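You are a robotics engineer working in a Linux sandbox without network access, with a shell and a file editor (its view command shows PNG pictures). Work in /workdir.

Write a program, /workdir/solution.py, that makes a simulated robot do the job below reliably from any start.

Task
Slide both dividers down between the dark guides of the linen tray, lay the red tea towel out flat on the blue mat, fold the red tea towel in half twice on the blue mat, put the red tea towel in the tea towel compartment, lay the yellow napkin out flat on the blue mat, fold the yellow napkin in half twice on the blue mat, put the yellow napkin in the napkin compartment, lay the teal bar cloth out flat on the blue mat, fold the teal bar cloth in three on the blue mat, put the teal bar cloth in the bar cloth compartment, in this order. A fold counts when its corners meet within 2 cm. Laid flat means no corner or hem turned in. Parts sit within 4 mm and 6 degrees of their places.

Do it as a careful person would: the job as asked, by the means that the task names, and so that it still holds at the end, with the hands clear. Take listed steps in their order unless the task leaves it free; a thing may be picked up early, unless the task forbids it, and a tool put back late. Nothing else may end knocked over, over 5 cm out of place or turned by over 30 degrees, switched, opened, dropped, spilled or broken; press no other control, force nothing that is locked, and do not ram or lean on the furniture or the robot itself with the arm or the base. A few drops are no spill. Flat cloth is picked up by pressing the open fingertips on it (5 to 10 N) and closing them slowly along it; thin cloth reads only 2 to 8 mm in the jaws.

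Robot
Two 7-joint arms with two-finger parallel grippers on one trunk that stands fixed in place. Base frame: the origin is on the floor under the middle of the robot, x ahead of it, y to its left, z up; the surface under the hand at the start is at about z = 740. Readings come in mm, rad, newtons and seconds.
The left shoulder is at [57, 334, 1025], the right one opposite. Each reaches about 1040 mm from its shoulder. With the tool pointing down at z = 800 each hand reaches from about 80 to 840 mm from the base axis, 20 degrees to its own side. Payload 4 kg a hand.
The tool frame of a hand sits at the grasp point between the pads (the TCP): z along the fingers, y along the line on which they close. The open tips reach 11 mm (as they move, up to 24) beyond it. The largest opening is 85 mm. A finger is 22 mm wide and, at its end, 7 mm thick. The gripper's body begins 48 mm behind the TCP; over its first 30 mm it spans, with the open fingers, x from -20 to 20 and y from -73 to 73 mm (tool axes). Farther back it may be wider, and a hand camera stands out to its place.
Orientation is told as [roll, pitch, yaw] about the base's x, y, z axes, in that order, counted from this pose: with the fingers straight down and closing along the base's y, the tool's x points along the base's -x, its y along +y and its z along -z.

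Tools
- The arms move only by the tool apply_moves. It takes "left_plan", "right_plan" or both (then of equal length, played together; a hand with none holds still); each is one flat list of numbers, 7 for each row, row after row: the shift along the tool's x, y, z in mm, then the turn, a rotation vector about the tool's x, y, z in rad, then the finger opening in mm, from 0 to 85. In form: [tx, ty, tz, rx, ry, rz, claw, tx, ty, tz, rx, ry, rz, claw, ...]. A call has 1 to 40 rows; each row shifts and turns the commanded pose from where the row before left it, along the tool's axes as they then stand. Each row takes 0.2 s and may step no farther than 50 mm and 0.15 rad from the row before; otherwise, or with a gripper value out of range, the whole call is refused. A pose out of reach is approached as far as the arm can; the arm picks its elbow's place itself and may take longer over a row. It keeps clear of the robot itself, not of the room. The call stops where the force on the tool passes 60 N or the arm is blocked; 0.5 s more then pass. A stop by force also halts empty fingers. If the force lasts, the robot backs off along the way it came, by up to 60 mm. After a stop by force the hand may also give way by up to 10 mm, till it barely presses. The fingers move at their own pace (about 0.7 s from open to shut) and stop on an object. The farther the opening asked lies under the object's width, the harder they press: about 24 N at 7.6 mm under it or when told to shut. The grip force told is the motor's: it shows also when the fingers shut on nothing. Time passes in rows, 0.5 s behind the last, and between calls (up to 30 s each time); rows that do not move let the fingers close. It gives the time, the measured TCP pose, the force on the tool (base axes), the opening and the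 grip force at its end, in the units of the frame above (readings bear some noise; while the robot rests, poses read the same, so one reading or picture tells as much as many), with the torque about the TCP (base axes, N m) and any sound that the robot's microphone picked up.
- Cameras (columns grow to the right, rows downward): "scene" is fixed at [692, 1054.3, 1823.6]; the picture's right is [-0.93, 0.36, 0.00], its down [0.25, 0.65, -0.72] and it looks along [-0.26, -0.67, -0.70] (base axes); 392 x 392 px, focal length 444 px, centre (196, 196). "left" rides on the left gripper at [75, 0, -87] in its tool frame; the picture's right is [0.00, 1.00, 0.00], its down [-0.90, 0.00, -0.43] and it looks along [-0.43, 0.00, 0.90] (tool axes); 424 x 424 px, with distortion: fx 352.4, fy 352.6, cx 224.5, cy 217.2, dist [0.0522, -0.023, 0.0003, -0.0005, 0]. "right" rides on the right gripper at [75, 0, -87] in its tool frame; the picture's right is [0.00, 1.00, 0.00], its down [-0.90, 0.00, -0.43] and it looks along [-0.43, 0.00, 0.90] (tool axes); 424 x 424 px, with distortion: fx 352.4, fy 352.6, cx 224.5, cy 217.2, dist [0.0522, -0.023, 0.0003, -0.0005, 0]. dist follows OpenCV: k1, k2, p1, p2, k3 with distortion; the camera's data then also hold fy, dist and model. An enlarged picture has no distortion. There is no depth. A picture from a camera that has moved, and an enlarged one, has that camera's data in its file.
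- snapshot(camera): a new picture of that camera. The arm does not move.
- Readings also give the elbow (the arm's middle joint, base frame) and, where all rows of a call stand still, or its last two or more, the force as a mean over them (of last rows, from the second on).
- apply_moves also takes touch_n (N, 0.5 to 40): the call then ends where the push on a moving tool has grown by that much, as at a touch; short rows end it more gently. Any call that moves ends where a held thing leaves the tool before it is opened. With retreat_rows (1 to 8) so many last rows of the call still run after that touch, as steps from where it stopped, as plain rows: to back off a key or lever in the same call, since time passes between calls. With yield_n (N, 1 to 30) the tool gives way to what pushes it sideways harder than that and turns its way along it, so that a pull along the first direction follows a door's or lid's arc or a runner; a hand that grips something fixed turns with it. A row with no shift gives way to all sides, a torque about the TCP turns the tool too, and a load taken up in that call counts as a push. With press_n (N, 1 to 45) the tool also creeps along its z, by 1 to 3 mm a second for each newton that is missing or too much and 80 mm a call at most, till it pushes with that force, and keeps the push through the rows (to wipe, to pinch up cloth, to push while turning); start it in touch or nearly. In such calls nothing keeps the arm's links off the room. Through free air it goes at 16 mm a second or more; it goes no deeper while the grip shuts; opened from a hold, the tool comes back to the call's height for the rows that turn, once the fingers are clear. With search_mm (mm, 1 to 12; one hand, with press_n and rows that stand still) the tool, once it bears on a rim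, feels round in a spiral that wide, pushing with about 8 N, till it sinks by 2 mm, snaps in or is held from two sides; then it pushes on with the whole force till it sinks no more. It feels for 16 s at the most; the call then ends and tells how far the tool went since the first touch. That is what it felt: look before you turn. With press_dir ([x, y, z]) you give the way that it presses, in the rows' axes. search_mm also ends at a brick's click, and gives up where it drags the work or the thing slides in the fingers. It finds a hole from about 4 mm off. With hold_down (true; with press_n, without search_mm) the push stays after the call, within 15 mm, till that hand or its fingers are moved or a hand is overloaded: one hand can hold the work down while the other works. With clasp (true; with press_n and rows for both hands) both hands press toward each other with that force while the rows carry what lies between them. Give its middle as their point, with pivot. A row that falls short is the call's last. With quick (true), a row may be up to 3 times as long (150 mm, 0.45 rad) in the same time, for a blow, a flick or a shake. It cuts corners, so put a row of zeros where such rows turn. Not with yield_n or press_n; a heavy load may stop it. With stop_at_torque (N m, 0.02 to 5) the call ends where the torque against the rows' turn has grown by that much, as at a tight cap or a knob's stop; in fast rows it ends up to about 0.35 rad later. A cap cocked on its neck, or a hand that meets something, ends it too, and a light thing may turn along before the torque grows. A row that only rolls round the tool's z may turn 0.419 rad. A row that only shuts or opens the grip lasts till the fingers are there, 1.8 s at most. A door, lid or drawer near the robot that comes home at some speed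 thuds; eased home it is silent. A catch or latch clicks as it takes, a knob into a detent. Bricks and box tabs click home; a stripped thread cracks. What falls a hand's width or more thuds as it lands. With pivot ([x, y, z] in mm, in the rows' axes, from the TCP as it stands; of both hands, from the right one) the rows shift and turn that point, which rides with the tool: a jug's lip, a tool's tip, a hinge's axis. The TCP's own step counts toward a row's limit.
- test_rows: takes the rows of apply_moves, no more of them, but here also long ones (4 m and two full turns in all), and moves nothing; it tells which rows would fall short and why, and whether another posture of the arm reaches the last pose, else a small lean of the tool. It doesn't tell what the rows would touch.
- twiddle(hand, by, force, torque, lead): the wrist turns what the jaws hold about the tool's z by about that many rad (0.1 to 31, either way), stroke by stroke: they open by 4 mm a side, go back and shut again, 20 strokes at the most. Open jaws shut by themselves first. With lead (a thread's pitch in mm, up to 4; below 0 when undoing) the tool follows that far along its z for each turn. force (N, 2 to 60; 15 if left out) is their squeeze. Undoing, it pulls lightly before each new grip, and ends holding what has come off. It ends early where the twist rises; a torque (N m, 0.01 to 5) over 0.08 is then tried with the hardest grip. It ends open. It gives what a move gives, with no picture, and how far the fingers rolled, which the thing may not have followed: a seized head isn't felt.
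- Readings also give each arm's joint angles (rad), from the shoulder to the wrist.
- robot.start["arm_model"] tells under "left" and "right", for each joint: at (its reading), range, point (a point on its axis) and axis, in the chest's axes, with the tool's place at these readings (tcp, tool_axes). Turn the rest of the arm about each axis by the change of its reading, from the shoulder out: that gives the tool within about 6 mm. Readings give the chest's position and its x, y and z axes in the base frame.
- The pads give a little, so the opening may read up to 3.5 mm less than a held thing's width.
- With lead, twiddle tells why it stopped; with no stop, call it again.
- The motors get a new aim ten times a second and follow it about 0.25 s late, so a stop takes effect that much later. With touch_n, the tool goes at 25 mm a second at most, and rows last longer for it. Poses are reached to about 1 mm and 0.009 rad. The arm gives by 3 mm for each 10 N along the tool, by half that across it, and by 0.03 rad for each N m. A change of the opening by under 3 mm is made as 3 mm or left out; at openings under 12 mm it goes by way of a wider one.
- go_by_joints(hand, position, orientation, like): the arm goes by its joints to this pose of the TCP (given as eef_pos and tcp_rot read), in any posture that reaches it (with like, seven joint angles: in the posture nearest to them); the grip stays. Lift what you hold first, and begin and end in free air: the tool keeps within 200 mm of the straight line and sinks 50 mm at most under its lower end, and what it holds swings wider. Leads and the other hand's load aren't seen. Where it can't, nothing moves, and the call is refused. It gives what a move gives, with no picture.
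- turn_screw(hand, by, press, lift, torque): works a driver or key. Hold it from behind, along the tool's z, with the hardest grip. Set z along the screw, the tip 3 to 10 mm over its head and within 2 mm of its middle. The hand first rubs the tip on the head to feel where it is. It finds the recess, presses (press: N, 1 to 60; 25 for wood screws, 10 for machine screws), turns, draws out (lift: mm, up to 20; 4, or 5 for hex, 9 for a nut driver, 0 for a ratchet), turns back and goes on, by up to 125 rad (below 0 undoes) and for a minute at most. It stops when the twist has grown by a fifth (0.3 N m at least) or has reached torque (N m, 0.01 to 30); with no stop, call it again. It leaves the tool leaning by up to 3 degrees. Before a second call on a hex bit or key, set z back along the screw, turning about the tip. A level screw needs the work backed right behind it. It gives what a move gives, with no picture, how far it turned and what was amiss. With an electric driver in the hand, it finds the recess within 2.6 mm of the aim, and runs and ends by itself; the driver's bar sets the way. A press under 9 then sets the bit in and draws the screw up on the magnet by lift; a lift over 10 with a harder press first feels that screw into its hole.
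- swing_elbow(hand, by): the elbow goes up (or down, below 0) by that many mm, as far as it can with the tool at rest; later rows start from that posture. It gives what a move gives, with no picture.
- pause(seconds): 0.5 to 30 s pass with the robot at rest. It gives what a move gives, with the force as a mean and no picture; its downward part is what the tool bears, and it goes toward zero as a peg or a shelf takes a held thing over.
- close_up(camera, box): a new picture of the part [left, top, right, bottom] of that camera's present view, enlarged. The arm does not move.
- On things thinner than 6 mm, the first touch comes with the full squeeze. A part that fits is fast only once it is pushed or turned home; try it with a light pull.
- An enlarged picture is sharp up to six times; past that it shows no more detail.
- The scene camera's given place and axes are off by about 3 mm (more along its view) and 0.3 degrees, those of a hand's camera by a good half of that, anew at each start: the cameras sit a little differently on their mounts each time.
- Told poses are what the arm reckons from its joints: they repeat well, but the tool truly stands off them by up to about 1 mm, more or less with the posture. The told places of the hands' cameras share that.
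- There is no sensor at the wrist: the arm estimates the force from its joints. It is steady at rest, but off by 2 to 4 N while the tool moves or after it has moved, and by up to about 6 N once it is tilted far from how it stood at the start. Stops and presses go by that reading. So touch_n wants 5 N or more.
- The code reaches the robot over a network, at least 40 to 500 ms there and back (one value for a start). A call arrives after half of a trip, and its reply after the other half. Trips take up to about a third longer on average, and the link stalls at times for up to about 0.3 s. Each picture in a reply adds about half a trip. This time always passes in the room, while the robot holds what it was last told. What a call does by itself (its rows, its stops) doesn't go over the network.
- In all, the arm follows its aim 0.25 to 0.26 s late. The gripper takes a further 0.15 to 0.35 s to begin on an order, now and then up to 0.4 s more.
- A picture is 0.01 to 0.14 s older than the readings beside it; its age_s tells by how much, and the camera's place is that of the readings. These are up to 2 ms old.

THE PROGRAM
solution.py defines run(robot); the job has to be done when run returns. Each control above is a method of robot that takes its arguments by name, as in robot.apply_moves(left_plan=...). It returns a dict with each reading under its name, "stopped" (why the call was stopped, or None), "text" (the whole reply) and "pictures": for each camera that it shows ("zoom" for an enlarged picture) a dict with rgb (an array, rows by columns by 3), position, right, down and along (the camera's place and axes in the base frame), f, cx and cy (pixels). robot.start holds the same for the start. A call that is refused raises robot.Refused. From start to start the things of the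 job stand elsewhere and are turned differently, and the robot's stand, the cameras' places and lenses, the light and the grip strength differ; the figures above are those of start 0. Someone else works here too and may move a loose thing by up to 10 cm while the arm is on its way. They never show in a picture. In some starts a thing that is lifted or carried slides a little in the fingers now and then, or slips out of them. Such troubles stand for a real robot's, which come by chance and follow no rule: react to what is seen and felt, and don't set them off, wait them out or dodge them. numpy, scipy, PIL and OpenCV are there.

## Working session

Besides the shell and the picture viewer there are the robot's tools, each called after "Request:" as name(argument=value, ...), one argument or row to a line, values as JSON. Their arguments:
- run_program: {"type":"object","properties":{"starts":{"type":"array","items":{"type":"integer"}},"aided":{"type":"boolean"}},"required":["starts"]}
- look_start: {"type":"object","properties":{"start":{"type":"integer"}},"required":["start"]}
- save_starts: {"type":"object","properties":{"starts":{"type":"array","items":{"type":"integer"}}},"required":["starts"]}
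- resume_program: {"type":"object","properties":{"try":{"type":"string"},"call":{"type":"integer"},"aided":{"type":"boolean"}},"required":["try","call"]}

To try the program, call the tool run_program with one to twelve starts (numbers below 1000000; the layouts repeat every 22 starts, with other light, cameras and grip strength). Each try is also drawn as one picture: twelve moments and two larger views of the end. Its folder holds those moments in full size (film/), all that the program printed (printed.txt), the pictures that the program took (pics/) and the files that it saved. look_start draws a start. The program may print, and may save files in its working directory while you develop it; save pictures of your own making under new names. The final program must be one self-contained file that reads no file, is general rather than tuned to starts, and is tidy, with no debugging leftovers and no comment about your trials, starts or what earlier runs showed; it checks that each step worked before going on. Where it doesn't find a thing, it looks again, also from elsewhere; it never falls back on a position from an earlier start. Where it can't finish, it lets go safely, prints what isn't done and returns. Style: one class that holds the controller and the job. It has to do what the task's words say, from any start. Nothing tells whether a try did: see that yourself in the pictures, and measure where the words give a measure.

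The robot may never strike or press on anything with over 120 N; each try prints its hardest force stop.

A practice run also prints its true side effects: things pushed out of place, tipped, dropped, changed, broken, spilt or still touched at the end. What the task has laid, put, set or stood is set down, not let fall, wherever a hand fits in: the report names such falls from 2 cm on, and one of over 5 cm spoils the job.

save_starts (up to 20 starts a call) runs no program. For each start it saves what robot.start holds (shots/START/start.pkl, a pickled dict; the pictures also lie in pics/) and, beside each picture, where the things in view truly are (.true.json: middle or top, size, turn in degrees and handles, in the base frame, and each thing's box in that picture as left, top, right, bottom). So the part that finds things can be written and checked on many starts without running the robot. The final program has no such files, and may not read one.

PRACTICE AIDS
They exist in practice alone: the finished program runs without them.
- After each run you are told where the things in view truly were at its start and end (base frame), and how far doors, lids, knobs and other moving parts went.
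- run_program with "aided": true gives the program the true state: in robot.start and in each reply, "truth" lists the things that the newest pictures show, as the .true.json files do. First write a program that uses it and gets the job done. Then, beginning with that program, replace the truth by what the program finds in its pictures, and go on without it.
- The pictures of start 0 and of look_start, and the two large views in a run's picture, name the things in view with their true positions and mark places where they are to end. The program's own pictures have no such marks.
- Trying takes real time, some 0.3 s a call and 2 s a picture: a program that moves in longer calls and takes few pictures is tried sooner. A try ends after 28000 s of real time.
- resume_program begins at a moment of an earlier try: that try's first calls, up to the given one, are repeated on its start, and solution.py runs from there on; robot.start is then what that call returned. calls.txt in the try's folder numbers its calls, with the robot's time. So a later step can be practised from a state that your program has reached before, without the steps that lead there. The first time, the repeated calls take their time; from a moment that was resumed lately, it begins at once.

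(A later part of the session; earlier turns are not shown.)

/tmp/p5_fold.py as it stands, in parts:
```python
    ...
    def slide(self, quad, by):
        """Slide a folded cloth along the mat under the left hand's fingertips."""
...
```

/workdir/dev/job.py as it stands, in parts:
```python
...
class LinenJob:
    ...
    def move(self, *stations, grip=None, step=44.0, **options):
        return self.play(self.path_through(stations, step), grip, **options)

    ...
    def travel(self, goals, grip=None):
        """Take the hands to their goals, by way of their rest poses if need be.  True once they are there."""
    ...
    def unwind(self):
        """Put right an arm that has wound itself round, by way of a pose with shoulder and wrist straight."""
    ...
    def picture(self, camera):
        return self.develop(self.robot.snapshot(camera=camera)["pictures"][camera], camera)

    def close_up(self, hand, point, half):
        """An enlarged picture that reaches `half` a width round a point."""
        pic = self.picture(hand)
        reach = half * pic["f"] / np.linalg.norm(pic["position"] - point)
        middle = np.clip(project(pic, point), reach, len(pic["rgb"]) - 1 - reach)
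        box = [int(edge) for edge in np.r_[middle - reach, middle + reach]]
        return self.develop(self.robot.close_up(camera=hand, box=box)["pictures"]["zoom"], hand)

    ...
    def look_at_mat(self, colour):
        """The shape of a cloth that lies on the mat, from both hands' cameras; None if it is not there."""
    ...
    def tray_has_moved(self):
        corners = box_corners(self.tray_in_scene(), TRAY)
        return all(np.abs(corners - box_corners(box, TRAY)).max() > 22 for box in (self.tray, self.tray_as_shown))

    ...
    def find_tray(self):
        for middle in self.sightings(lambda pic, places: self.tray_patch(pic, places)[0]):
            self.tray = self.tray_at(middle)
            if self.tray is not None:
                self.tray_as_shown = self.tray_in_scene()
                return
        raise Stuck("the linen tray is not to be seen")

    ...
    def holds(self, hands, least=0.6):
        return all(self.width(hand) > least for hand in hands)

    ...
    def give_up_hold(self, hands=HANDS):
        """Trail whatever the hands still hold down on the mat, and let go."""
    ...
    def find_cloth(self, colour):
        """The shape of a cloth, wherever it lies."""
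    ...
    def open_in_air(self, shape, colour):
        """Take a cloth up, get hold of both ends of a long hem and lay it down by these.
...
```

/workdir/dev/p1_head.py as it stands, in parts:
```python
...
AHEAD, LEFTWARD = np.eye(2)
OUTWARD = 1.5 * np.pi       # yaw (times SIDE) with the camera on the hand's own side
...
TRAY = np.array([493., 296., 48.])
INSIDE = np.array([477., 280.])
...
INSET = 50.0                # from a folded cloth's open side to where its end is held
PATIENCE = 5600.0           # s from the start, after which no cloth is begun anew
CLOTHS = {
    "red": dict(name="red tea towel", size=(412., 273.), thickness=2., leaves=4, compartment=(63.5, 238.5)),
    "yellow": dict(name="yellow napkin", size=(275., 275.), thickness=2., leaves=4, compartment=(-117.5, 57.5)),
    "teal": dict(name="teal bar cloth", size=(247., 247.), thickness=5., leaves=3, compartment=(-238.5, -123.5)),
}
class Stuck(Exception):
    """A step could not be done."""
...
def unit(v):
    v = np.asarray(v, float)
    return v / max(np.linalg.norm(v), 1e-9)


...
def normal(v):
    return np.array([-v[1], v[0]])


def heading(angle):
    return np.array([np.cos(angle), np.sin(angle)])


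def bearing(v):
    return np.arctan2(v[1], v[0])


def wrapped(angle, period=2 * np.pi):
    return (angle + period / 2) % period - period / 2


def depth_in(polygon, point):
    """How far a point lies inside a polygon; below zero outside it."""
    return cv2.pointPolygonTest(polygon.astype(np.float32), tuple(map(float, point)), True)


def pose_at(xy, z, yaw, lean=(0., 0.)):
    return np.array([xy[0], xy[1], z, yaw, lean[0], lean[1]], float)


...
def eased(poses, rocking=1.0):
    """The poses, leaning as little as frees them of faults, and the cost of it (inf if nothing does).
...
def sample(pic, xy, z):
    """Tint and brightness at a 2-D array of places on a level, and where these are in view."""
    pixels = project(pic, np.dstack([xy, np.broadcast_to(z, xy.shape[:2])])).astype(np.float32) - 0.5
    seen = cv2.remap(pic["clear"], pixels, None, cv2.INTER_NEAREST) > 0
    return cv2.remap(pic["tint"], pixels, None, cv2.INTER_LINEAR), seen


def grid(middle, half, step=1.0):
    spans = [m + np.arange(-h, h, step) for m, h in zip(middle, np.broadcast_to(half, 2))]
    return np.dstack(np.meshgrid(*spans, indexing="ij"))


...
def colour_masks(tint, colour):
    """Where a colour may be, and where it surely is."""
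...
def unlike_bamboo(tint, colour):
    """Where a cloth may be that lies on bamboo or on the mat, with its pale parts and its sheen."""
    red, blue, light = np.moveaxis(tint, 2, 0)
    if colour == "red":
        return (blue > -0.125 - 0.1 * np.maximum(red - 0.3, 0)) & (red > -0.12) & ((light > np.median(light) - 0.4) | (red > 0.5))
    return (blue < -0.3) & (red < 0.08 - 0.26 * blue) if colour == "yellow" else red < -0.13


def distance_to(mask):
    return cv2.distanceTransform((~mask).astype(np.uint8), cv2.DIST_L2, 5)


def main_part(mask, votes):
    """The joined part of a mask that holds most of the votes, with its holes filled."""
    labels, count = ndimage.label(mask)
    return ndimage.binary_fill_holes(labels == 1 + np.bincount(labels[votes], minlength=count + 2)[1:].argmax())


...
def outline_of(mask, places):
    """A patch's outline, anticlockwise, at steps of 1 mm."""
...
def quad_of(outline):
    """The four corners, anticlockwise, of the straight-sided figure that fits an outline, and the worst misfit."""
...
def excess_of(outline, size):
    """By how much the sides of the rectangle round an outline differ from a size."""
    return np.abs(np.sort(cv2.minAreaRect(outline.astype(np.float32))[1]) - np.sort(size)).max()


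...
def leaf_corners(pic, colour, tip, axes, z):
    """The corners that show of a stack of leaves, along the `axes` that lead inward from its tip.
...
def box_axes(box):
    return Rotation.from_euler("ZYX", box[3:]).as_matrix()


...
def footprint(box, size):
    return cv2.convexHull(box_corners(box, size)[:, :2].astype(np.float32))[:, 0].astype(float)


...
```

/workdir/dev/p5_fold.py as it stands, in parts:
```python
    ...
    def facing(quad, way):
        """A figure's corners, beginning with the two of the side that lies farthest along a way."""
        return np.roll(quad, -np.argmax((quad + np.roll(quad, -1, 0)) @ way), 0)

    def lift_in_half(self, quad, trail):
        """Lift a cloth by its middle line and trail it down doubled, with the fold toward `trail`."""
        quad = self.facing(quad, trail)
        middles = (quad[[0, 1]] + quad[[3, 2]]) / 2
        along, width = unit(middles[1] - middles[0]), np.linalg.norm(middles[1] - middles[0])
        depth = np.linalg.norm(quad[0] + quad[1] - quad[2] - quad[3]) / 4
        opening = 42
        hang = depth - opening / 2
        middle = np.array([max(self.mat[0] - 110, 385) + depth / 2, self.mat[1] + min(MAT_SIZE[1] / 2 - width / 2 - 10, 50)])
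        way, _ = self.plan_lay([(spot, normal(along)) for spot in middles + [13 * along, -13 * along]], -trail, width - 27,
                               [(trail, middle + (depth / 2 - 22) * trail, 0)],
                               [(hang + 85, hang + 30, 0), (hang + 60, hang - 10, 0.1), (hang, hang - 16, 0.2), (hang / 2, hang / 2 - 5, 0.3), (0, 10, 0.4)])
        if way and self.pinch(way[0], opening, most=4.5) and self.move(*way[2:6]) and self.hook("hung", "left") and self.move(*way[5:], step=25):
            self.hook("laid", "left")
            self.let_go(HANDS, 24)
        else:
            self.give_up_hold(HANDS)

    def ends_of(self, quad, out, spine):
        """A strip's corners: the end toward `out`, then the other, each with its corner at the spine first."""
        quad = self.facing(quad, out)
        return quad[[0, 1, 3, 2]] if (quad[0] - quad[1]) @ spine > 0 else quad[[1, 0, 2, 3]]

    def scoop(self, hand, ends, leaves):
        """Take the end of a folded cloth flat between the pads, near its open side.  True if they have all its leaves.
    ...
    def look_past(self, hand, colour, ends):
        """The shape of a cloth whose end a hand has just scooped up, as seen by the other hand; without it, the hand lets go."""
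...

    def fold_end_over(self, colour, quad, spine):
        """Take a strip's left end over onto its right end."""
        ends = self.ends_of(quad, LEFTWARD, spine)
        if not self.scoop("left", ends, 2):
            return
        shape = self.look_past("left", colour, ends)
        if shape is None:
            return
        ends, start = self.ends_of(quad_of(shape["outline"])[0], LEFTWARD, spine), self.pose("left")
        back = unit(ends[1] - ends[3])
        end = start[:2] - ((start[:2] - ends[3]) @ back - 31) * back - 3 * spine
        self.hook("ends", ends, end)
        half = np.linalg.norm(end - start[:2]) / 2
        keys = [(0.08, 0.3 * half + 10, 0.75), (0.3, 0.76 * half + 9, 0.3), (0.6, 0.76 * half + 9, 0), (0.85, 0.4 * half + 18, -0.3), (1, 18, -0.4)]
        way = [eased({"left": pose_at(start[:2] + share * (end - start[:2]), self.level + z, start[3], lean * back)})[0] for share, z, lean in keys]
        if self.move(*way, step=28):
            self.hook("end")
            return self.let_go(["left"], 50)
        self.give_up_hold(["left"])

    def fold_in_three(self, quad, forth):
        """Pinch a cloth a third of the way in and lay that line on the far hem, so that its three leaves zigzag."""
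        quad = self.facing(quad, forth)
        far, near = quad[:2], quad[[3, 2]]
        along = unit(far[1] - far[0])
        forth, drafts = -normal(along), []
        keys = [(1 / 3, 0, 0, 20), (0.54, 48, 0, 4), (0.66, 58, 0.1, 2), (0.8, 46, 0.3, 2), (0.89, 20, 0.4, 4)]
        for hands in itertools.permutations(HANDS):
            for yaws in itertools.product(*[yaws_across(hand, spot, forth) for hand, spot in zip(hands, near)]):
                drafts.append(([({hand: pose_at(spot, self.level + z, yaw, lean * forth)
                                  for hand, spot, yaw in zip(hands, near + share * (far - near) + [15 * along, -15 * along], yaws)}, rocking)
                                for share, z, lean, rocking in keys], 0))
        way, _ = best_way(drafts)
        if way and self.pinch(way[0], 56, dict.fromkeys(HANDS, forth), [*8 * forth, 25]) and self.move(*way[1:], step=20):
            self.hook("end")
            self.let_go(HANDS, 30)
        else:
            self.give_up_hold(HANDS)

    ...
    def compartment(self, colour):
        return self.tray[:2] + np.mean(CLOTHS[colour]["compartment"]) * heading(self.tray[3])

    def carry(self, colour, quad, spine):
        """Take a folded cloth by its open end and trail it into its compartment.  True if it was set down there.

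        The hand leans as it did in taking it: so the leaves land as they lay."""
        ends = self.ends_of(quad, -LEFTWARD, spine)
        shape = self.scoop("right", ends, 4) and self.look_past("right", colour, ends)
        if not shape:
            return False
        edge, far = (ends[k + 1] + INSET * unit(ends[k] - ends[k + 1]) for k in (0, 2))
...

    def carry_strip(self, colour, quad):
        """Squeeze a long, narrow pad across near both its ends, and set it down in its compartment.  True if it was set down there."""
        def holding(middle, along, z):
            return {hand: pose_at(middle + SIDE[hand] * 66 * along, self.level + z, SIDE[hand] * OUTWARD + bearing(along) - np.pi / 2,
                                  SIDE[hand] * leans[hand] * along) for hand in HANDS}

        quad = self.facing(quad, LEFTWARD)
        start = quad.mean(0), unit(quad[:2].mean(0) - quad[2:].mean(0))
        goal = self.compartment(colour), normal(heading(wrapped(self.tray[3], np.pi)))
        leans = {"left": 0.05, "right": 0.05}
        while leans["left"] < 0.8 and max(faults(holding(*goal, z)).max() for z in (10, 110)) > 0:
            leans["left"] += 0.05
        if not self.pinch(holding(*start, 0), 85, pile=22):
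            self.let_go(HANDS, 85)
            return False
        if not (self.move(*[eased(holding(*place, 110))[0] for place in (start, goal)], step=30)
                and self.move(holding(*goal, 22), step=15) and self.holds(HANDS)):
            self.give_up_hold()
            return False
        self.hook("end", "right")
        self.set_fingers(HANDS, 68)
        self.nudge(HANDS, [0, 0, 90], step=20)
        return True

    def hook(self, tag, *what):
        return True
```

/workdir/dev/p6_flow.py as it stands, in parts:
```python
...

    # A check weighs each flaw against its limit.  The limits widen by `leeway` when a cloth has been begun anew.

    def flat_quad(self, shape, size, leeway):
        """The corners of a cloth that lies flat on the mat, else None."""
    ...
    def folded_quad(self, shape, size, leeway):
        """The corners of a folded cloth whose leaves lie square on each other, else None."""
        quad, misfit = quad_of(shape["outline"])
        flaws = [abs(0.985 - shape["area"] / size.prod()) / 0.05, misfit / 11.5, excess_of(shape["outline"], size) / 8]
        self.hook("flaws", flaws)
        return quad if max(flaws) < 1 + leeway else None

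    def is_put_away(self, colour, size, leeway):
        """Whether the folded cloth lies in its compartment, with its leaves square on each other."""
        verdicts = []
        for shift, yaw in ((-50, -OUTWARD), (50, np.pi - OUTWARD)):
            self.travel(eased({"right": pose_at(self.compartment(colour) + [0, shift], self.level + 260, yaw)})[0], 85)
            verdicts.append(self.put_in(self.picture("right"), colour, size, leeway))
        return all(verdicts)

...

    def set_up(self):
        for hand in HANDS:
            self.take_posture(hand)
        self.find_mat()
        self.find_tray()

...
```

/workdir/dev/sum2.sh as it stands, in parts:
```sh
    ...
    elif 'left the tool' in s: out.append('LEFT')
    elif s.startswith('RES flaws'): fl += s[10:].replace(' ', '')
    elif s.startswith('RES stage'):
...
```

```bash
cd /workdir/dev; cat > ed.py <<'E'
def sub(f, *pairs):
    s = open(f).read()
    for a, b in pairs:
        assert s.count(a) == 1, (f, s.count(a), a)
        s = s.replace(a, b)
    open(f, 'w').write(s)
def between(f, a, b, new):
    s = open(f).read(); i = s.index(a); j = s.index(b, i)
    open(f, 'w').write(s[:i] + new + s[j:])
E
python3 - <<'E'
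from ed import *
between('p5_fold.py', '    def carry(self', '    def carry_strip', '''    def carry(self, colour, quad):
        """Take a folded cloth by its open end and trail it into its compartment.  True if it was set down there.

        The hand leans as it did in taking it: so the leaves land as they lay."""
        ends = self.ends_of(quad, -LEFTWARD)
        shape = self.scoop("right", ends, 4) and self.look_past("right", colour, ends)
        if not shape:
            return False
        edge, far = (ends[k + 1] + INSET * unit(ends[k] - ends[k + 1]) for k in (0, 2))
        start, out, hang = self.pose("right"), unit(edge - far), np.linalg.norm(edge - far) - 24
        last_lean, free_lean = np.interp([270 - hang, 236 - hang], [40, 60, 80, 100, 125, 150], [0, 0.3, 0.5, 0.63, 0.88, 1])
        trail = -normal(heading(wrapped(self.tray[3], np.pi)))
        first = self.compartment(colour) + ((start[:2] - shape["middle"]) @ normal(out) - 1) * normal(trail) - 130 * trail
        way = [pose_at(start[:2] - 0.2 * hang * out, self.level + 0.5 * hang, start[3], out),
               pose_at(start[:2] - 0.6 * hang * out, self.level + hang + 66, start[3], 0.7 * out)]
        way += [pose_at(first + along * trail, self.level + 6 + z, start[3] + wrapped(bearing(trail) - bearing(out)), lean * trail)
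                for along, z, lean in ((25, hang + 60, 0.7), (32, hang + 10, 1.03), (hang / 2 + 20, hang / 2 + 15, 1.03),
                                       (hang - 20, 50, min(last_lean + 0.3, 1.03)), (hang, 15, last_lean),
                                       (hang + 2, 18, last_lean), (hang + 34, 8 + 11 * free_lean, free_lean), (hang + 38, 80, free_lean))]
        way = [eased({"right": pose}, 0.6)[0] for pose in way]
        if not (self.move(*way[:3], step=30) and self.move(*way[3:-3], step=25) and self.holds(["right"])):
            self.give_up_hold(["right"])
            return False
        self.hook("end", "right")
        self.move(way[-3], way[-3], way[-3], grip=26)
        self.move(way[-2], step=10)
        self.move(way[-1], step=30)
        return True

''')
sub('p5_fold.py',
('''    def ends_of(self, quad, out, spine):
        """A strip's corners: the end toward `out`, then the other, each with its corner at the spine first."""
        quad = self.facing(quad, out)
        return quad[[0, 1, 3, 2]] if (quad[0] - quad[1]) @ spine > 0 else quad[[1, 0, 2, 3]]
''', '''    def ends_of(self, quad, out):
        """A strip's corners: the end toward `out`, then the other, each with its corner at the spine, which is ahead, first."""
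        quad = self.facing(quad, out)
        return quad[[0, 1, 3, 2]] if quad[0, 0] > quad[1, 0] else quad[[1, 0, 2, 3]]
'''),
('def fold_end_over(self, colour, quad, spine):', 'def fold_end_over(self, colour, quad):'),
('ends = self.ends_of(quad, LEFTWARD, spine)', 'ends = self.ends_of(quad, LEFTWARD)'),
('[0], LEFTWARD, spine), self.pose', '[0], LEFTWARD), self.pose'),
('* back - 3 * spine', '* back - 3 * AHEAD'),
('''    def lift_in_half(self, quad, trail):
        """Lift a cloth by its middle line and trail it down doubled, with the fold toward `trail`."""
        quad = self.facing(quad, trail)
''', '''    def lift_in_half(self, quad):
        """Lift a cloth by its middle line and trail it down doubled, with the fold, its spine, ahead."""
        quad = self.facing(quad, AHEAD)
'''),
('''13 * along]], -trail, width - 27,
                               [(trail, middle + (depth / 2 - 22) * trail, 0)],''', '''13 * along]], -AHEAD, width - 27,
                               [(AHEAD, middle + (depth / 2 - 22) * AHEAD, 0)],'''),
('def fold_in_three(self, quad, forth):', 'def fold_in_three(self, quad):'),
('quad = self.facing(quad, forth)', 'quad = self.facing(quad, AHEAD)'))
between('p6_flow.py', '    def is_put_away', '    def set_up', '''    def quad_in_tray(self, pic, colour, size, leeway):
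        """The corners of a folded cloth that lies square in its compartment, else None."""
        places = grid(self.compartment(colour), (120, 170))
        tint, seen = sample(pic, places, self.level + 12)
        sure = colour_masks(tint, colour)[1] & seen
        inside = (places - self.tray[:2]) @ box_axes(self.tray)[:2, :2]
        maybe = unlike_bamboo(tint, colour) & seen & (np.abs(inside) < INSIDE / 2 + 6).all(-1) & (distance_to(sure) < 26)
        patch = ndimage.binary_opening(ndimage.binary_fill_holes(ndimage.binary_closing(sure | maybe, iterations=2)), np.ones((15, 15)))
        if (patch & sure).sum() < 2000:
            return None
        patch = main_part(patch, sure)
        outline, (low, high), (along, across) = outline_of(patch, places), CLOTHS[colour]["compartment"], inside[patch].T
        beyond = max(low - along.min(), along.max() - high, np.abs(across).max() - INSIDE[1] / 2)
        flaws = [abs(0.975 - patch.sum() / size.prod()) / 0.14, excess_of(outline, size) / 21, beyond / 8]
        self.hook("put", flaws)
        return quad_of(outline)[0] if max(flaws) < 1 + leeway else None

    def corners_meet(self, colour, quad, leeway):
        """Whether the corners of a twice folded cloth lie together.  The view is as slant as the tray's walls allow."""
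        ends = self.ends_of(quad, -LEFTWARD)
        tip, axes = ends[1], np.array([unit(ends[0] - ends[1]), unit(ends[3] - ends[1])])
        room, z = np.full(2, np.inf), self.level + 4
        if depth_in(footprint(self.tray, TRAY), tip) > 0:
            room, z = axes @ (tip - self.compartment(colour)) + [np.ptp(CLOTHS[colour]["compartment"]) / 2, INSIDE[1] / 2], z + 6
        eye = tip - 165 * np.clip(room / 50, (0.2, 0.3), (0.55, 1)) @ axes
        out = unit(eye - tip)
        pose = pose_at(eye - 96 * out, self.level + 80, wrapped(bearing(-out)) - 2 * np.pi, 0.2 * out)
        self.travel(eased({"right": pose})[0], 85)
        corners = np.array(leaf_corners(self.close_up("right", np.r_[tip + 18 * axes.sum(0), z], 52), colour, tip, axes, z))
        spread = np.linalg.norm(corners[:, None] - corners, axis=2).max() if len(corners) else np.inf
        self.hook("meet", spread, tip, axes, z)
        return spread < 21.5 + 5 * leeway

    def is_put_away(self, colour, size, leeway):
        """Whether the folded cloth lies in its compartment, with its leaves square on each other."""
        for shift, yaw in ((50, np.pi - OUTWARD), (-50, -OUTWARD)):
            self.travel(eased({"right": pose_at(self.compartment(colour) + [0, shift], self.level + 260, yaw)})[0], 85)
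            quad = self.quad_in_tray(self.picture("right"), colour, size, leeway)
            if quad is None:
                return False
        return CLOTHS[colour]["leaves"] == 3 or self.corners_meet(colour, quad, leeway)

    def put_away(self, colour, quad):
        """Take the folded cloth a step toward its compartment.  True once it has been set down there."""
        if self.tray_has_moved():
            self.find_tray()
        if CLOTHS[colour]["leaves"] == 3:
            return self.carry_strip(colour, quad)
        quad = self.facing(quad, LEFTWARD)
        room = quad[2:, 1].mean() - footprint(self.tray, TRAY)[:, 1].max()
        if room < 160:
            self.slide("left", quad[:2].mean(0) - 30 * LEFTWARD, quad[1] - quad[0], (178 - room) * LEFTWARD)
            return False
        return self.carry(colour, quad)

    def fold_and_put_away(self, colour, leeway):
        """Fold a cloth that has been laid on the mat, and put it away.  True if it ends neat in its compartment.

        After each step, its outline on the mat tells whether the step is done, or can be tried again, or has spoilt it."""
        cloth = CLOTHS[colour]
        whole = np.array(cloth["size"])
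        if cloth["leaves"] == 3:
            steps = [(whole, self.fold_in_three)]
            folded, slack = whole / [1, 3] + [0, cloth["thickness"]], leeway + 0.6
        else:
            steps = [(whole, self.lift_in_half), (whole / [1, 2], lambda quad: self.fold_end_over(colour, quad))]
            folded, slack = whole / 2, leeway + 0.2
        steps.append((folded, lambda quad: self.put_away(colour, quad)))
        stages, tries = [0], np.zeros(len(steps))
        while tries.max() < 4:
            self.unwind()
            shape = self.look_at_mat(colour)
            if shape is None or not shape["whole"]:
                return False
            quads = {stage: self.folded_quad(shape, steps[stage][0], slack + 0.3 * (tries[stage] > 0)) if stage
                     else self.flat_quad(shape, whole, leeway / 2) for stage in stages}
            stage = next((stage for stage in stages if quads[stage] is not None), None)
            self.hook("stage", stage, quads.get(stage))
            if stage is None or stage == 2 and not tries[stage] and not self.corners_meet(colour, quads[stage], leeway):
                self.last_seen = shape
                return False
            if steps[stage][1](quads[stage]):
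                return self.is_put_away(colour, folded, leeway)
            tries[stage] += 1
            stages = range(stage, min(stage + 2, len(steps)))
        return False

    def do_cloth(self, colour):
        """Spread a cloth, fold it and put it away, beginning anew whenever it does not come out neat."""
        self.last_seen = None
        while self.reading["time_s"] < PATIENCE:
            try:
                self.unwind()
                shape, self.last_seen = self.last_seen or self.find_cloth(colour), None
                if not self.open_in_air(shape, colour):
                    self.give_up_hold()
                overdue = self.reading["time_s"] / PATIENCE - CLOTHS[colour]["due"]
                if self.fold_and_put_away(colour, np.clip(4 * overdue, 0, 0.7)):
                    return
            except self.robot.Refused:
                self.give_up_hold()
        raise Stuck(f"the {CLOTHS[colour]['name']} does not come out neat")

''')
sub('p6_flow.py', ("The limits widen by `leeway` when a cloth has been begun anew.", "The limits widen by `leeway` when a cloth is overdue."))
sub('p1_head.py', ('compartment=(63.5, 238.5))', 'compartment=(63.5, 238.5), due=0.3)'), ('compartment=(-117.5, 57.5))', 'compartment=(-117.5, 57.5), due=0.62)'),
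 ('compartment=(-238.5, -123.5))', 'compartment=(-238.5, -123.5), due=0.85)'),
 ('CLOTHS = {', '# A compartment is a stretch along the tray.  A cloth is due when that share of the patience is spent.\nCLOTHS = {'))
E
./build.sh; grep -n "plan_lay" p*.py; grep -h "RES flaws\|RES stage" /workdir/runs/07[56]_*/log.txt | grep -B1 "stage \(red\|yellow\) [12n]" | cut -c17-200 | grep -v "^--" | awk '/flaws/{f=$0} /stage/{n=index($0,"pairs"); print $3,$4,$5,f,substr($0,n)}' | sed 's/RES flaws//' | awk '!s[$0]++' | sort | awk '$3+0<9' | head -150 | cut -c1-100
```

```text
p4_cloth.py:76:    def plan_lay(self, holds, inward, span, landings, profile, face=1):
p5_fold.py:17:        way, _ = self.plan_lay([(spot, normal(along)) for spot in middles + [13 * along, -13 * along]], -AHEAD, width - 27,
red 1 (0.49,   [0.51, 1.01, 0.94] pairs [4. 4. 8. 8.] spread 415.0
red 1 (0.5,   [0.12, 0.64, 0.55] pairs [ 3.  3. 30. 30.] spread 413.0
red 1 (0.5,   [0.42, 0.38, 0.75] pairs [5. 5. 2. 2.] spread 418.0
red 1 (0.51,   [0.07, 0.27, 0.38] pairs [4. 4. 4. 4.] spread 419.0
red 1 (0.51,   [0.17, 0.35, 0.37] pairs [5. 5. 4. 4.] spread 415.0
red 1 (0.51,   [0.18, 0.69, 0.51] pairs [ 5.  5. 27. 27.] spread 417.0
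red 1 (0.51,   [0.27, 0.43, 0.62] pairs [32. 32.  7.  7.] spread 420.0
red 1 (0.51,   [0.37, 0.41, 0.56] pairs [5. 5. 7. 7.] spread 415.0
red 1 (0.51,   [0.41, 0.58, 0.76] pairs [5. 5. 4. 4.] spread 417.0
red 1 (0.52,   [0.48, 0.39, 0.50] pairs [4. 4. 7. 7.] spread 419.0
red 2 (0.24,   [0.33, 0.48, 0.84] pairs [13. 13.  1.  1.] spread 21.0
red 2 (0.25,   [0.10, 0.17, 0.28] pairs [ 3.  1.  1. 13.] spread 16.0
red 2 (0.25,   [0.10, 0.17, 0.28] pairs [ 4.  4.  6. 11.] spread 16.0
red 2 (0.25,   [0.10, 0.17, 0.28] pairs [ 4.  4.  6. 12.] spread 16.0
red 2 (0.25,   [0.33, 0.48, 0.84] pairs [1. 1. 2. 2.] spread 5.0
red 2 (0.25,   [0.33, 0.48, 0.84] pairs [5. 5. 2. 2.] spread 17.0
red 2 (0.26,   [0.10, 0.17, 0.28] pairs [ 4.  4.  4. 10.] spread 14.0
red 2 (0.26,   [0.10, 0.17, 0.28] pairs [ 4.  4.  4. 10.] spread 15.0
red 2 (0.26,   [0.30, 0.31, 0.61] pairs [1. 1. 4. 4.] spread 7.0
red 2 (0.26,   [0.30, 0.31, 0.61] pairs [1. 1. 4. 5.] spread 7.0
red 2 (0.26,   [0.33, 0.48, 0.84] pairs [1. 1. 2. 2.] spread 7.0
red 2 (0.26,   [0.34, 0.39, 0.80] pairs [8. 7. 4. 4.] spread 11.0
red 2 (0.26,   [0.38, 0.48, 0.91] pairs [ 8.  3.  3. 12.] spread 14.0
red 2 (0.26,   [0.38, 0.48, 0.91] pairs [ 8.  8.  8. 13.] spread 18.0
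red 2 (0.26,   [0.38, 0.56, 0.47] pairs [ 5.  4. 10.  4.] spread 18.0
red 2 (0.26,   [0.45, 0.37, 0.83] pairs [8. 7. 4. 4.] spread 11.0
red 2 (0.26,   [0.49, 0.20, 0.63] pairs [4. 8. 4. 4.] spread 10.0
red 2 (0.26,   [0.50, 0.33, 0.55] pairs [ 8. 32.  4.  4.] spread 33.0
red 2 (0.26,   [0.53, 0.56, 0.55] pairs [ 5.  5. 11.  5.] spread 19.0
red 2 (0.26,   [0.65, 0.20, 0.59] pairs [4. 8. 4. 4.] spread 10.0
red 2 (0.27,   [0.33, 0.48, 0.84] pairs [4. 4. 2. 2.] spread 10.0
red 2 (0.27,   [0.33, 0.48, 0.84] pairs [4. 4. 3. 3.] spread 10.0
red 2 (0.27,   [0.38, 0.48, 0.91] pairs [4. 4. 6. 6.] spread 9.0
red 2 (0.27,   [0.38, 0.48, 0.91] pairs [5. 5. 6. 6.] spread 9.0
red none (0.11,   [24.67, 2.24, 1.51, 23.60] pairs [51. 26. 26. 51.] spread 128.0
red none (0.15,   [23.53, 1.98, 3.77, 20.75] pairs [33. 33. 39. 39.] spread 99.0
red none (0.16,   [23.50, 1.92, 1.42, 21.28] pairs [33. 77. 73. 33.] spread 170.0
red none (0.17,   [22.90, 1.71, 1.27, 20.62] pairs [ 93.  17. 126.  17.] spread 166.0
red none (0.17,   [22.99, 3.14, 2.32, 21.42] pairs [34. 34. 49. 38.] spread 97.0
red none (0.17,   [23.22, 1.53, 1.77, 20.75] pairs [99. 57. 28. 28.] spread 127.0
red none (0.18,   [22.61, 2.46, 2.35, 19.25] pairs [24. 56. 36. 24.] spread 111.0
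red none (0.18,   [22.98, 2.61, 5.63, 18.63] pairs [ 51.  33. 104.  33.] spread 149.0
red none (0.19,   [22.77, 1.97, 2.10, 19.12] pairs [14. 76. 68. 14.] spread 97.0
red none (0.2,   [22.48, 3.20, 1.02, 20.05] pairs [ 46.  46. 103.  49.] spread 145.0
red none (0.21,   [22.10, 2.71, 10.75, 17.70] pairs [48. 48. 50. 50.] spread 147.0
red none (0.25,   [20.95, 4.06, 2.84, 17.18] pairs [58. 58. 35. 35.] spread 199.0
red none (0.26,   [0.14, 0.36, 1.04] pairs [12.  8.  5.  5.] spread 20.0
red none (0.26,   [0.61, 0.22, 1.12] pairs [ 7. 10. 27.  7.] spread 36.0
red none (0.64,   [9.81, 2.65, 4.59, 9.24] pairs [265. 252. 155. 155.] spread 498.0
red none (0.81,   [5.21, 1.14, 1.20, 5.66] pairs [231. 231. 162. 162.] spread 459.0
red none (0.87,   [3.37, 2.51, 2.86, 2.87] pairs [187. 187. 262. 262.] spread 476.0
red none (0.94,   [17.89, 0.63, 16.72] pairs [273. 273. 267. 267.] spread 487.0
red none (0.95,   [1.05, 0.66, 0.83, 0.99] pairs [273. 273. 256. 256.] spread 477.0
red none (0.96,   [1.11, 0.71, 0.76, 0.98] pairs [275. 275. 262. 262.] spread 490.0
red none (0.96,   [1.22, 1.17, 0.21, 0.96] pairs [272. 272. 267. 267.] spread 494.0
red none (0.97,   [0.69, 0.84, 1.10, 1.00] pairs [274. 274. 258. 258.] spread 492.0
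yellow 1 (0.49,   [0.24, 0.52, 0.75] pairs [10. 10.  9.  9.] spread 281.0
yellow 1 (0.49,   [0.66, 0.35, 0.64] pairs [7. 7. 4. 4.] spread 279.0
yellow 1 (0.5,   [0.10, 0.45, 0.52] pairs [7. 7. 9. 9.] spread 278.0
yellow 1 (0.5,   [0.27, 0.40, 0.59] pairs [9. 9. 1. 1.] spread 276.0
yellow 1 (0.5,   [0.30, 0.52, 0.65] pairs [ 7.  7. 13. 13.] spread 279.0
yellow 1 (0.5,   [0.50, 0.57, 0.95] pairs [9. 9. 9. 9.] spread 281.0
yellow 1 (0.5,   [0.54, 0.46, 0.50] pairs [6. 2. 2. 6.] spread 277.0
yellow 1 (0.5,   [0.61, 0.52, 0.64] pairs [ 6. 10. 10.  6.] spread 278.0
yellow 1 (0.5,   [0.65, 0.42, 0.75] pairs [8. 9. 9. 8.] spread 281.0
yellow 1 (0.5,   [0.71, 0.49, 0.82] pairs [ 5. 11. 11.  5.] spread 277.0
yellow 1 (0.5,   [0.93, 0.28, 0.90] pairs [4. 9. 9. 4.] spread 279.0
yellow 1 (0.51,   [0.14, 0.48, 0.75] pairs [6. 6. 6. 6.] spread 277.0
yellow 1 (0.51,   [0.30, 0.34, 0.38] pairs [11. 11.  5.  5.] spread 278.0
yellow 1 (0.51,   [0.37, 0.29, 0.44] pairs [3. 3. 4. 4.] spread 275.0
yellow 1 (0.51,   [0.42, 0.27, 0.44] pairs [4. 0. 0. 4.] spread 271.0
yellow 1 (0.51,   [0.52, 0.37, 0.50] pairs [9. 4. 4. 9.] spread 279.0
yellow 1 (0.51,   [0.54, 0.37, 0.50] pairs [10. 10.  2.  2.] spread 278.0
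yellow 1 (0.51,   [0.63, 0.37, 0.37] pairs [4. 7. 7. 4.] spread 276.0
yellow 1 (0.51,   [0.69, 0.43, 0.60] pairs [ 5. 11. 11.  5.] spread 279.0
yellow 1 (0.52,   [0.40, 0.31, 0.31] pairs [2. 2. 4. 4.] spread 276.0
yellow 2 (0.23,   [0.21, 0.49, 0.62] pairs [ 6.  9.  6. 28.] spread 31.0
yellow 2 (0.24,   [0.21, 0.49, 0.62] pairs [ 3.  3. 19. 28.] spread 39.0
yellow 2 (0.24,   [0.21, 0.49, 0.62] pairs [10.  7.  9.  7.] spread 14.0
yellow 2 (0.25,   [0.17, 0.25, 0.89] pairs [ 7. 13.  1.  1.] spread 15.0
yellow 2 (0.25,   [0.21, 0.49, 0.62] pairs [10. 10. 17. 21.] spread 39.0
yellow 2 (0.25,   [0.45, 0.24, 0.51] pairs [11. 11.  6.  6.] spread 22.0
yellow 2 (0.25,   [0.81, 0.43, 0.99] pairs [ 2.  2.  5. 17.] spread 19.0
yellow 2 (0.26,   [0.10, 0.52, 0.52] pairs [10.  5.  5. 16.] spread 25.0
yellow 2 (0.26,   [0.13, 0.16, 0.37] pairs [8. 8. 0. 0.] spread 15.0
yellow 2 (0.26,   [0.16, 0.34, 0.76] pairs [4. 4. 7. 8.] spread 15.0
yellow 2 (0.26,   [0.21, 0.49, 0.62] pairs [ 8.  6. 11.  6.] spread 15.0
yellow 2 (0.26,   [0.21, 0.49, 0.62] pairs [13. 13. 16. 25.] spread 41.0
yellow 2 (0.26,   [0.33, 0.35, 0.53] pairs [ 4. 10.  4.  4.] spread 16.0
yellow 2 (0.26,   [0.45, 0.24, 0.51] pairs [4. 0. 0. 3.] spread 6.0
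yellow 2 (0.26,   [0.53, 0.26, 0.49] pairs [1. 1. 1. 5.] spread 8.0
yellow 2 (0.26,   [0.60, 0.45, 0.62] pairs [ 1. 23. 10.  1.] spread 33.0
yellow 2 (0.26,   [0.60, 0.45, 0.62] pairs [ 4. 18.  4.  8.] spread 20.0
yellow 2 (0.26,   [0.60, 0.45, 0.62] pairs [6. 2. 9. 2.] spread 13.0
yellow 2 (0.26,   [0.80, 0.77, 1.13] pairs [ 4.  4. 17.  6.] spread 21.0
yellow 2 (0.26,   [0.81, 0.43, 0.99] pairs [ 6.  4.  4. 14.] spread 21.0
yellow 2 (0.26,   [0.81, 0.43, 0.99] pairs [10.  2.  2. 18.] spread 28.0
yellow 2 (0.26,   [0.81, 0.43, 0.99] pairs [15.  4.  4. 15.] spread 29.0
yellow 2 (0.26,   [0.81, 0.43, 0.99] pairs [21.  3.  3. 21.] spread 31.0
yellow 2 (0.27,   [0.45, 0.24, 0.51] pairs [14.  5.  2.  2.] spread 20.0
yellow 2 (0.27,   [0.54, 0.30, 0.85] pairs [4. 6. 9. 4.] spread 12.0
yellow 2 (0.27,   [0.57, 0.28, 0.37] pairs [3. 5. 3. 6.] spread 12.0
yellow 2 (0.27,   [0.60, 0.45, 0.62] pairs [ 1. 25.  8.  1.] spread 35.0
yellow 2 (0.27,   [0.81, 0.43, 0.99] pairs [19.  3.  3. 19.] spread 36.0
yellow 2 (0.27,   [0.81, 0.43, 0.99] pairs [19. 11. 11. 23.] spread 37.0
yellow none (0.24,   [21.23, 1.80, 2.67, 12.38] pairs [ 62.  34.  34. 114.] spread 168.0
yellow none (0.26,   [0.04, 0.73, 1.27] pairs [ 5. 13.  6.  5.] spread 21.0
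yellow none (0.26,   [0.16, 0.69, 1.12] pairs [ 4.  3.  3. 13.] spread 16.0
yellow none (0.26,   [0.81, 0.63, 1.19] pairs [ 8.  8. 10. 12.] spread 22.0
yellow none (0.27,   [0.35, 0.55, 1.03] pairs [ 2. 11.  7.  2.] spread 17.0
yellow none (0.27,   [1.08, 0.98, 1.46] pairs [ 5. 21.  5.  6.] spread 30.0
yellow none (0.28,   [1.32, 0.75, 1.15] pairs [10. 10.  4.  4.] spread 27.0
yellow none (0.28,   [1.96, 1.19, 2.31] pairs [ 4.  4. 24.  4.] spread 28.0
yellow none (0.47,   [1.29, 0.75, 0.06] pairs [22.  2.  2. 22.] spread 276.0
yellow none (0.5,   [0.46, 0.64, 1.38] pairs [19. 19. 10. 10.] spread 285.0
yellow none (0.96,   [1.04, 1.02, 0.56, 1.01] pairs [266. 257. 257. 272.] spread 380.0
```

```bash
cd /workdir/dev; python3 - <<'E'
import glob, re, numpy as np
R=[]
for f in sorted(glob.glob('/workdir/runs/07[3-6]_*/log.txt')):
    L=[l[17:].strip() for l in open(f) if 'RES flaws' in l or 'RES stage' in l or '> open_in_air' in l]
    fl=[]; 
    for i,l in enumerate(L):
        if 'RES flaws' in l: fl.append(eval(l[l.index('['):]))
        elif 'RES stage' in l:
            w=l[l.index('stage'):].split()
            if len(fl)==1 and len(fl[0])==4 and max(fl[0])<1.7 and w[1]!='teal':
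                nxt=[]
                for m in L[i+1:]:
                    if 'open_in_air' in m: break
                    if 'RES stage' in m: nxt.append(m[m.index('stage'):].split()[2]+':'+re.sub(r'[ .]+',' ',m[m.index('pairs')+6:]))
                R.append((w[1],max(fl[0]),f[14:17]+'/'+f.split('start')[1][:3],fl[0],w[2],w[3],w[4],re.sub(r'[ .]+',' ',l[l.index('pairs')+6:l.index('spread')]),nxt[:2]))
            fl=[]
for r in sorted(R): print(*r)
E
```

```text
red 0.31 076/149 [0.12, 0.31, 0.3, 0.22] 0 (0.99, 747.0, [275 275 277 277 ]  ['1:[4 4 7 7 ] spread 419 0', '2:[1 1 4 4 ] spread 7 0']
red 0.33 075/140 [0.17, 0.3, 0.33, 0.07] 0 (1.0, 748.0, [275 275 273 273 ]  ['1:[5 5 2 2 ] spread 418 0', '2:[4 8 4 4 ] spread 10 0']
red 0.39 075/141 [0.13, 0.32, 0.39, 0.22] 0 (0.99, 748.0, [274 274 276 276 ]  ['1:[ 3 3 30 30 ] spread 413 0', 'none:[12 8 5 5 ] spread 20 0']
red 0.42 074/120 [0.23, 0.38, 0.42, 0.23] 0 (0.99, 747.0, [275 275 274 274 ]  ['1:[6 6 7 7 ] spread 418 0', 'none:[1 4 7 1 ] spread 8 0']
red 0.43 076/146 [0.43, 0.27, 0.29, 0.33] 0 (0.98, 749.0, [274 274 275 275 ]  ['1:[5 5 4 4 ] spread 415 0', '2:[4 4 2 2 ] spread 10 0']
red 0.46 075/132 [0.46, 0.36, 0.32, 0.42] 0 (1.0, 749.0, [276 276 274 274 ]  ['1:[4 4 4 4 ] spread 419 0', '2:[8 7 4 4 ] spread 11 0']
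red 0.54 074/120 [0.39, 0.33, 0.3, 0.54] 0 (0.98, 749.0, [273 273 276 276 ]  ['1:[6 6 2 2 ] spread 417 0', 'none:[ 5 2 28 2 ] spread 33 0']
red 0.57 074/130 [0.28, 0.5, 0.57, 0.26] 0 (0.99, 748.0, [277 277 275 275 ]  ['1:[3 3 3 3 ] spread 415 0', 'none:[ 42 140 3 3 ] spread 174 0']
red 0.59 076/153 [0.27, 0.56, 0.59, 0.41] 0 (0.99, 749.0, [273 273 274 274 ]  ['1:[5 5 7 7 ] spread 415 0', '2:[5 5 6 6 ] spread 9 0']
red 0.62 074/122 [0.26, 0.62, 0.56, 0.53] 0 (1.0, 749.0, [276 276 275 275 ]  ['none:[57 57 56 56 ] spread 420 0']
red 0.65 075/138 [0.27, 0.56, 0.65, 0.39] 0 (0.98, 750.0, [271 271 275 275 ]  ['1:[5 5 4 4 ] spread 417 0', '2:[ 5 4 10 4 ] spread 18 0']
red 0.71 074/124 [0.24, 0.71, 0.46, 0.21] 0 (1.0, 748.0, [275 275 276 276 ]  ['1:[2 2 6 6 ] spread 417 0', '2:[3 3 4 6 ] spread 11 0']
red 0.87 076/149 [0.81, 0.84, 0.8, 0.87] 0 (0.96, 757.0, [261 261 272 272 ]  ['1:[32 32 7 7 ] spread 420 0', '2:[ 8 32 4 4 ] spread 33 0']
red 0.9 075/133 [0.87, 0.74, 0.53, 0.9] 0 (0.95, 758.0, [276 276 261 261 ]  ['1:[ 5 5 27 27 ] spread 417 0', 'none:[ 7 10 27 7 ] spread 36 0']
red 0.94 076/153 [0.75, 0.94, 0.59, 0.89] 0 (0.97, 757.0, [275 275 277 277 ]  ['none:[273 273 267 267 ] spread 487 0']
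red 1.02 076/151 [0.93, 0.43, 0.54, 1.02] 0 (0.97, 759.0, [272 272 263 263 ]  ['1:[4 4 8 8 ] spread 415 0', '2:[ 4 4 4 10 ] spread 15 0']
red 1.03 074/126 [0.99, 0.97, 0.35, 1.03] none (0.95, 757.0, [261 261 273 273 ]  []
red 1.05 076/144 [1.05, 0.66, 0.83, 0.99] none (0.95, 757.0, [273 273 256 256 ]  []
red 1.1 074/120 [1.1, 1.03, 0.51, 0.99] none (0.96, 756.0, [275 275 262 262 ]  []
red 1.1 075/134 [0.69, 0.84, 1.1, 1.0] none (0.97, 759.0, [274 274 258 258 ]  []
red 1.11 076/151 [1.11, 0.71, 0.76, 0.98] none (0.96, 753.0, [275 275 262 262 ]  []
red 1.22 076/146 [1.22, 1.17, 0.21, 0.96] none (0.96, 757.0, [272 272 267 267 ]  []
yellow 0.24 075/133 [0.02, 0.24, 0.18, 0.19] 0 (0.99, 746.0, [273 274 275 273 ]  ['1:[2 2 4 4 ] spread 276 0', '2:[1 1 1 5 ] spread 8 0']
yellow 0.4 076/145 [0.4, 0.37, 0.35, 0.36] 0 (0.98, 750.0, [271 271 268 268 ]  ['1:[ 6 10 10 6 ] spread 278 0', 'none:[ 4 4 24 4 ] spread 28 0']
yellow 0.43 076/147 [0.25, 0.32, 0.41, 0.43] 0 (0.98, 748.0, [275 270 268 268 ]  ['1:[ 5 11 11 5 ] spread 279 0', 'none:[ 8 8 10 12 ] spread 22 0']
yellow 0.43 076/148 [0.43, 0.32, 0.33, 0.33] 0 (0.97, 751.0, [266 266 271 272 ]  ['1:[9 9 9 9 ] spread 281 0', 'none:[ 5 13 6 5 ] spread 21 0']
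yellow 0.46 074/131 [0.26, 0.41, 0.46, 0.34] 0 (0.98, 748.0, [272 272 270 270 ]  ['1:[5 4 4 5 ] spread 276 0', '2:[8 1 4 1 ] spread 12 0']
yellow 0.46 076/154 [0.06, 0.46, 0.38, 0.38] 0 (0.98, 747.0, [269 269 274 274 ]  ['1:[4 9 9 4 ] spread 279 0', '2:[6 2 9 2 ] spread 13 0']
yellow 0.47 076/152 [0.38, 0.47, 0.39, 0.46] 0 (0.98, 748.0, [268 268 270 270 ]  ['1:[4 0 0 4 ] spread 271 0', '2:[4 0 0 3 ] spread 6 0']
yellow 0.47 076/154 [0.28, 0.39, 0.29, 0.47] 0 (0.98, 755.0, [272 266 266 272 ]  ['none:[19 19 10 10 ] spread 285 0']
yellow 0.48 074/125 [0.45, 0.48, 0.34, 0.37] 0 (0.97, 749.0, [272 272 274 274 ]  ['1:[4 6 6 4 ] spread 277 0', '2:[2 1 8 1 ] spread 11 0']
yellow 0.49 075/137 [0.47, 0.36, 0.27, 0.49] 0 (0.97, 748.0, [272 267 267 274 ]  ['1:[10 10 2 2 ] spread 278 0', '2:[ 7 13 1 1 ] spread 15 0']
yellow 0.5 075/135 [0.38, 0.5, 0.31, 0.45] 0 (0.98, 750.0, [269 269 272 273 ]  ['1:[8 9 9 8 ] spread 281 0', '2:[ 4 10 4 4 ] spread 16 0']
yellow 0.5 076/150 [0.5, 0.35, 0.33, 0.42] 0 (0.98, 749.0, [264 264 272 272 ]  ['1:[4 7 7 4 ] spread 276 0', 'none:[ 2 11 7 2 ] spread 17 0']
yellow 0.52 074/127 [0.28, 0.52, 0.29, 0.41] 0 (0.99, 748.0, [272 272 275 276 ]  ['1:[5 9 9 5 ] spread 280 0', '2:[3 1 8 1 ] spread 12 0']
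yellow 0.53 076/145 [0.44, 0.43, 0.53, 0.52] 0 (0.96, 748.0, [267 267 274 274 ]  ['none:[22 2 2 22 ] spread 276 0']
yellow 0.55 074/125 [0.28, 0.55, 0.28, 0.31] 0 (0.98, 748.0, [269 273 273 269 ]  ['none:[22 22 10 10 ] spread 286 0']
yellow 0.55 076/155 [0.06, 0.55, 0.23, 0.26] 0 (0.99, 746.0, [276 274 271 271 ]  ['1:[9 4 4 9 ] spread 279 0', '2:[ 6 4 4 14 ] spread 21 0']
yellow 0.57 074/123 [0.56, 0.57, 0.37, 0.52] 0 (0.97, 748.0, [272 265 265 274 ]  ['1:[11 11 3 3 ] spread 279 0', '2:[8 7 3 3 ] spread 16 0']
yellow 0.57 076/145 [0.54, 0.55, 0.27, 0.57] 0 (0.98, 749.0, [271 271 271 272 ]  ['1:[3 3 4 4 ] spread 275 0', '2:[ 4 4 17 6 ] spread 21 0']
yellow 0.57 076/145 [0.57, 0.42, 0.4, 0.45] 0 (0.98, 750.0, [273 267 267 273 ]  ['1:[9 9 1 1 ] spread 276 0', '2:[8 8 0 0 ] spread 15 0']
yellow 0.6 074/129 [0.57, 0.6, 0.53, 0.53] 0 (0.98, 751.0, [265 273 273 265 ]  ['1:[13 13 49 49 ] spread 272 0', 'none:[167 20 20 36 ] spread 184 0']
yellow 0.63 076/154 [0.56, 0.63, 0.61, 0.63] 0 (0.97, 750.0, [264 264 271 270 ]  ['1:[ 5 11 11 5 ] spread 277 0', '2:[4 6 9 4 ] spread 12 0']
yellow 0.66 076/152 [0.6, 0.66, 0.22, 0.64] 0 (0.98, 748.0, [273 268 268 274 ]  ['1:[11 11 5 5 ] spread 278 0', 'none:[10 10 4 4 ] spread 27 0']
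yellow 0.7 074/129 [0.7, 0.38, 0.4, 0.49] 0 (0.96, 749.0, [265 265 269 269 ]  ['1:[5 9 9 5 ] spread 275 0', 'none:[12 8 8 11 ] spread 24 0']
yellow 0.7 076/147 [0.7, 0.62, 0.39, 0.67] 0 (0.98, 748.0, [270 269 269 270 ]  ['1:[10 10 9 9 ] spread 281 0', '2:[ 8 6 11 6 ] spread 15 0']
yellow 0.72 075/137 [0.5, 0.72, 0.46, 0.56] 0 (0.98, 748.0, [275 272 265 265 ]  ['1:[6 2 2 6 ] spread 277 0', 'none:[ 4 3 3 13 ] spread 16 0']
yellow 0.72 076/150 [0.67, 0.64, 0.34, 0.72] 0 (0.97, 750.0, [267 267 267 267 ]  ['1:[7 7 9 9 ] spread 278 0', '2:[3 5 3 6 ] spread 12 0']
yellow 0.75 074/131 [0.55, 0.75, 0.49, 0.71] 0 (0.98, 750.0, [268 268 271 272 ]  ['1:[11 6 6 11 ] spread 282 0', '2:[8 5 5 6 ] spread 13 0']
yellow 0.75 075/141 [0.51, 0.75, 0.29, 0.71] 0 (0.98, 750.0, [273 265 265 275 ]  ['1:[7 7 4 4 ] spread 279 0', '2:[4 4 7 8 ] spread 15 0']
yellow 0.79 074/124 [0.35, 0.71, 0.5, 0.79] 0 (0.97, 751.0, [265 265 268 274 ]  ['none:[29 4 4 29 ] spread 279 0']
yellow 0.81 076/148 [0.81, 0.39, 0.31, 0.59] 0 (0.96, 749.0, [271 269 269 270 ]  ['1:[6 6 6 6 ] spread 277 0', 'none:[ 5 21 5 6 ] spread 30 0']
yellow 0.85 075/139 [0.55, 0.85, 0.38, 0.76] 0 (0.97, 751.0, [263 271 273 263 ]  ['1:[ 7 7 13 13 ] spread 279 0', '2:[10 5 5 16 ] spread 25 0']
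yellow 0.96 074/121 [0.96, 0.71, 0.79, 0.67] 0 (0.96, 757.0, [252 272 267 252 ]  ['1:[8 9 9 8 ] spread 282 0', '2:[8 1 1 8 ] spread 13 0']
yellow 1.04 076/148 [1.04, 1.02, 0.56, 1.01] none (0.96, 753.0, [266 257 257 272 ]  []
```

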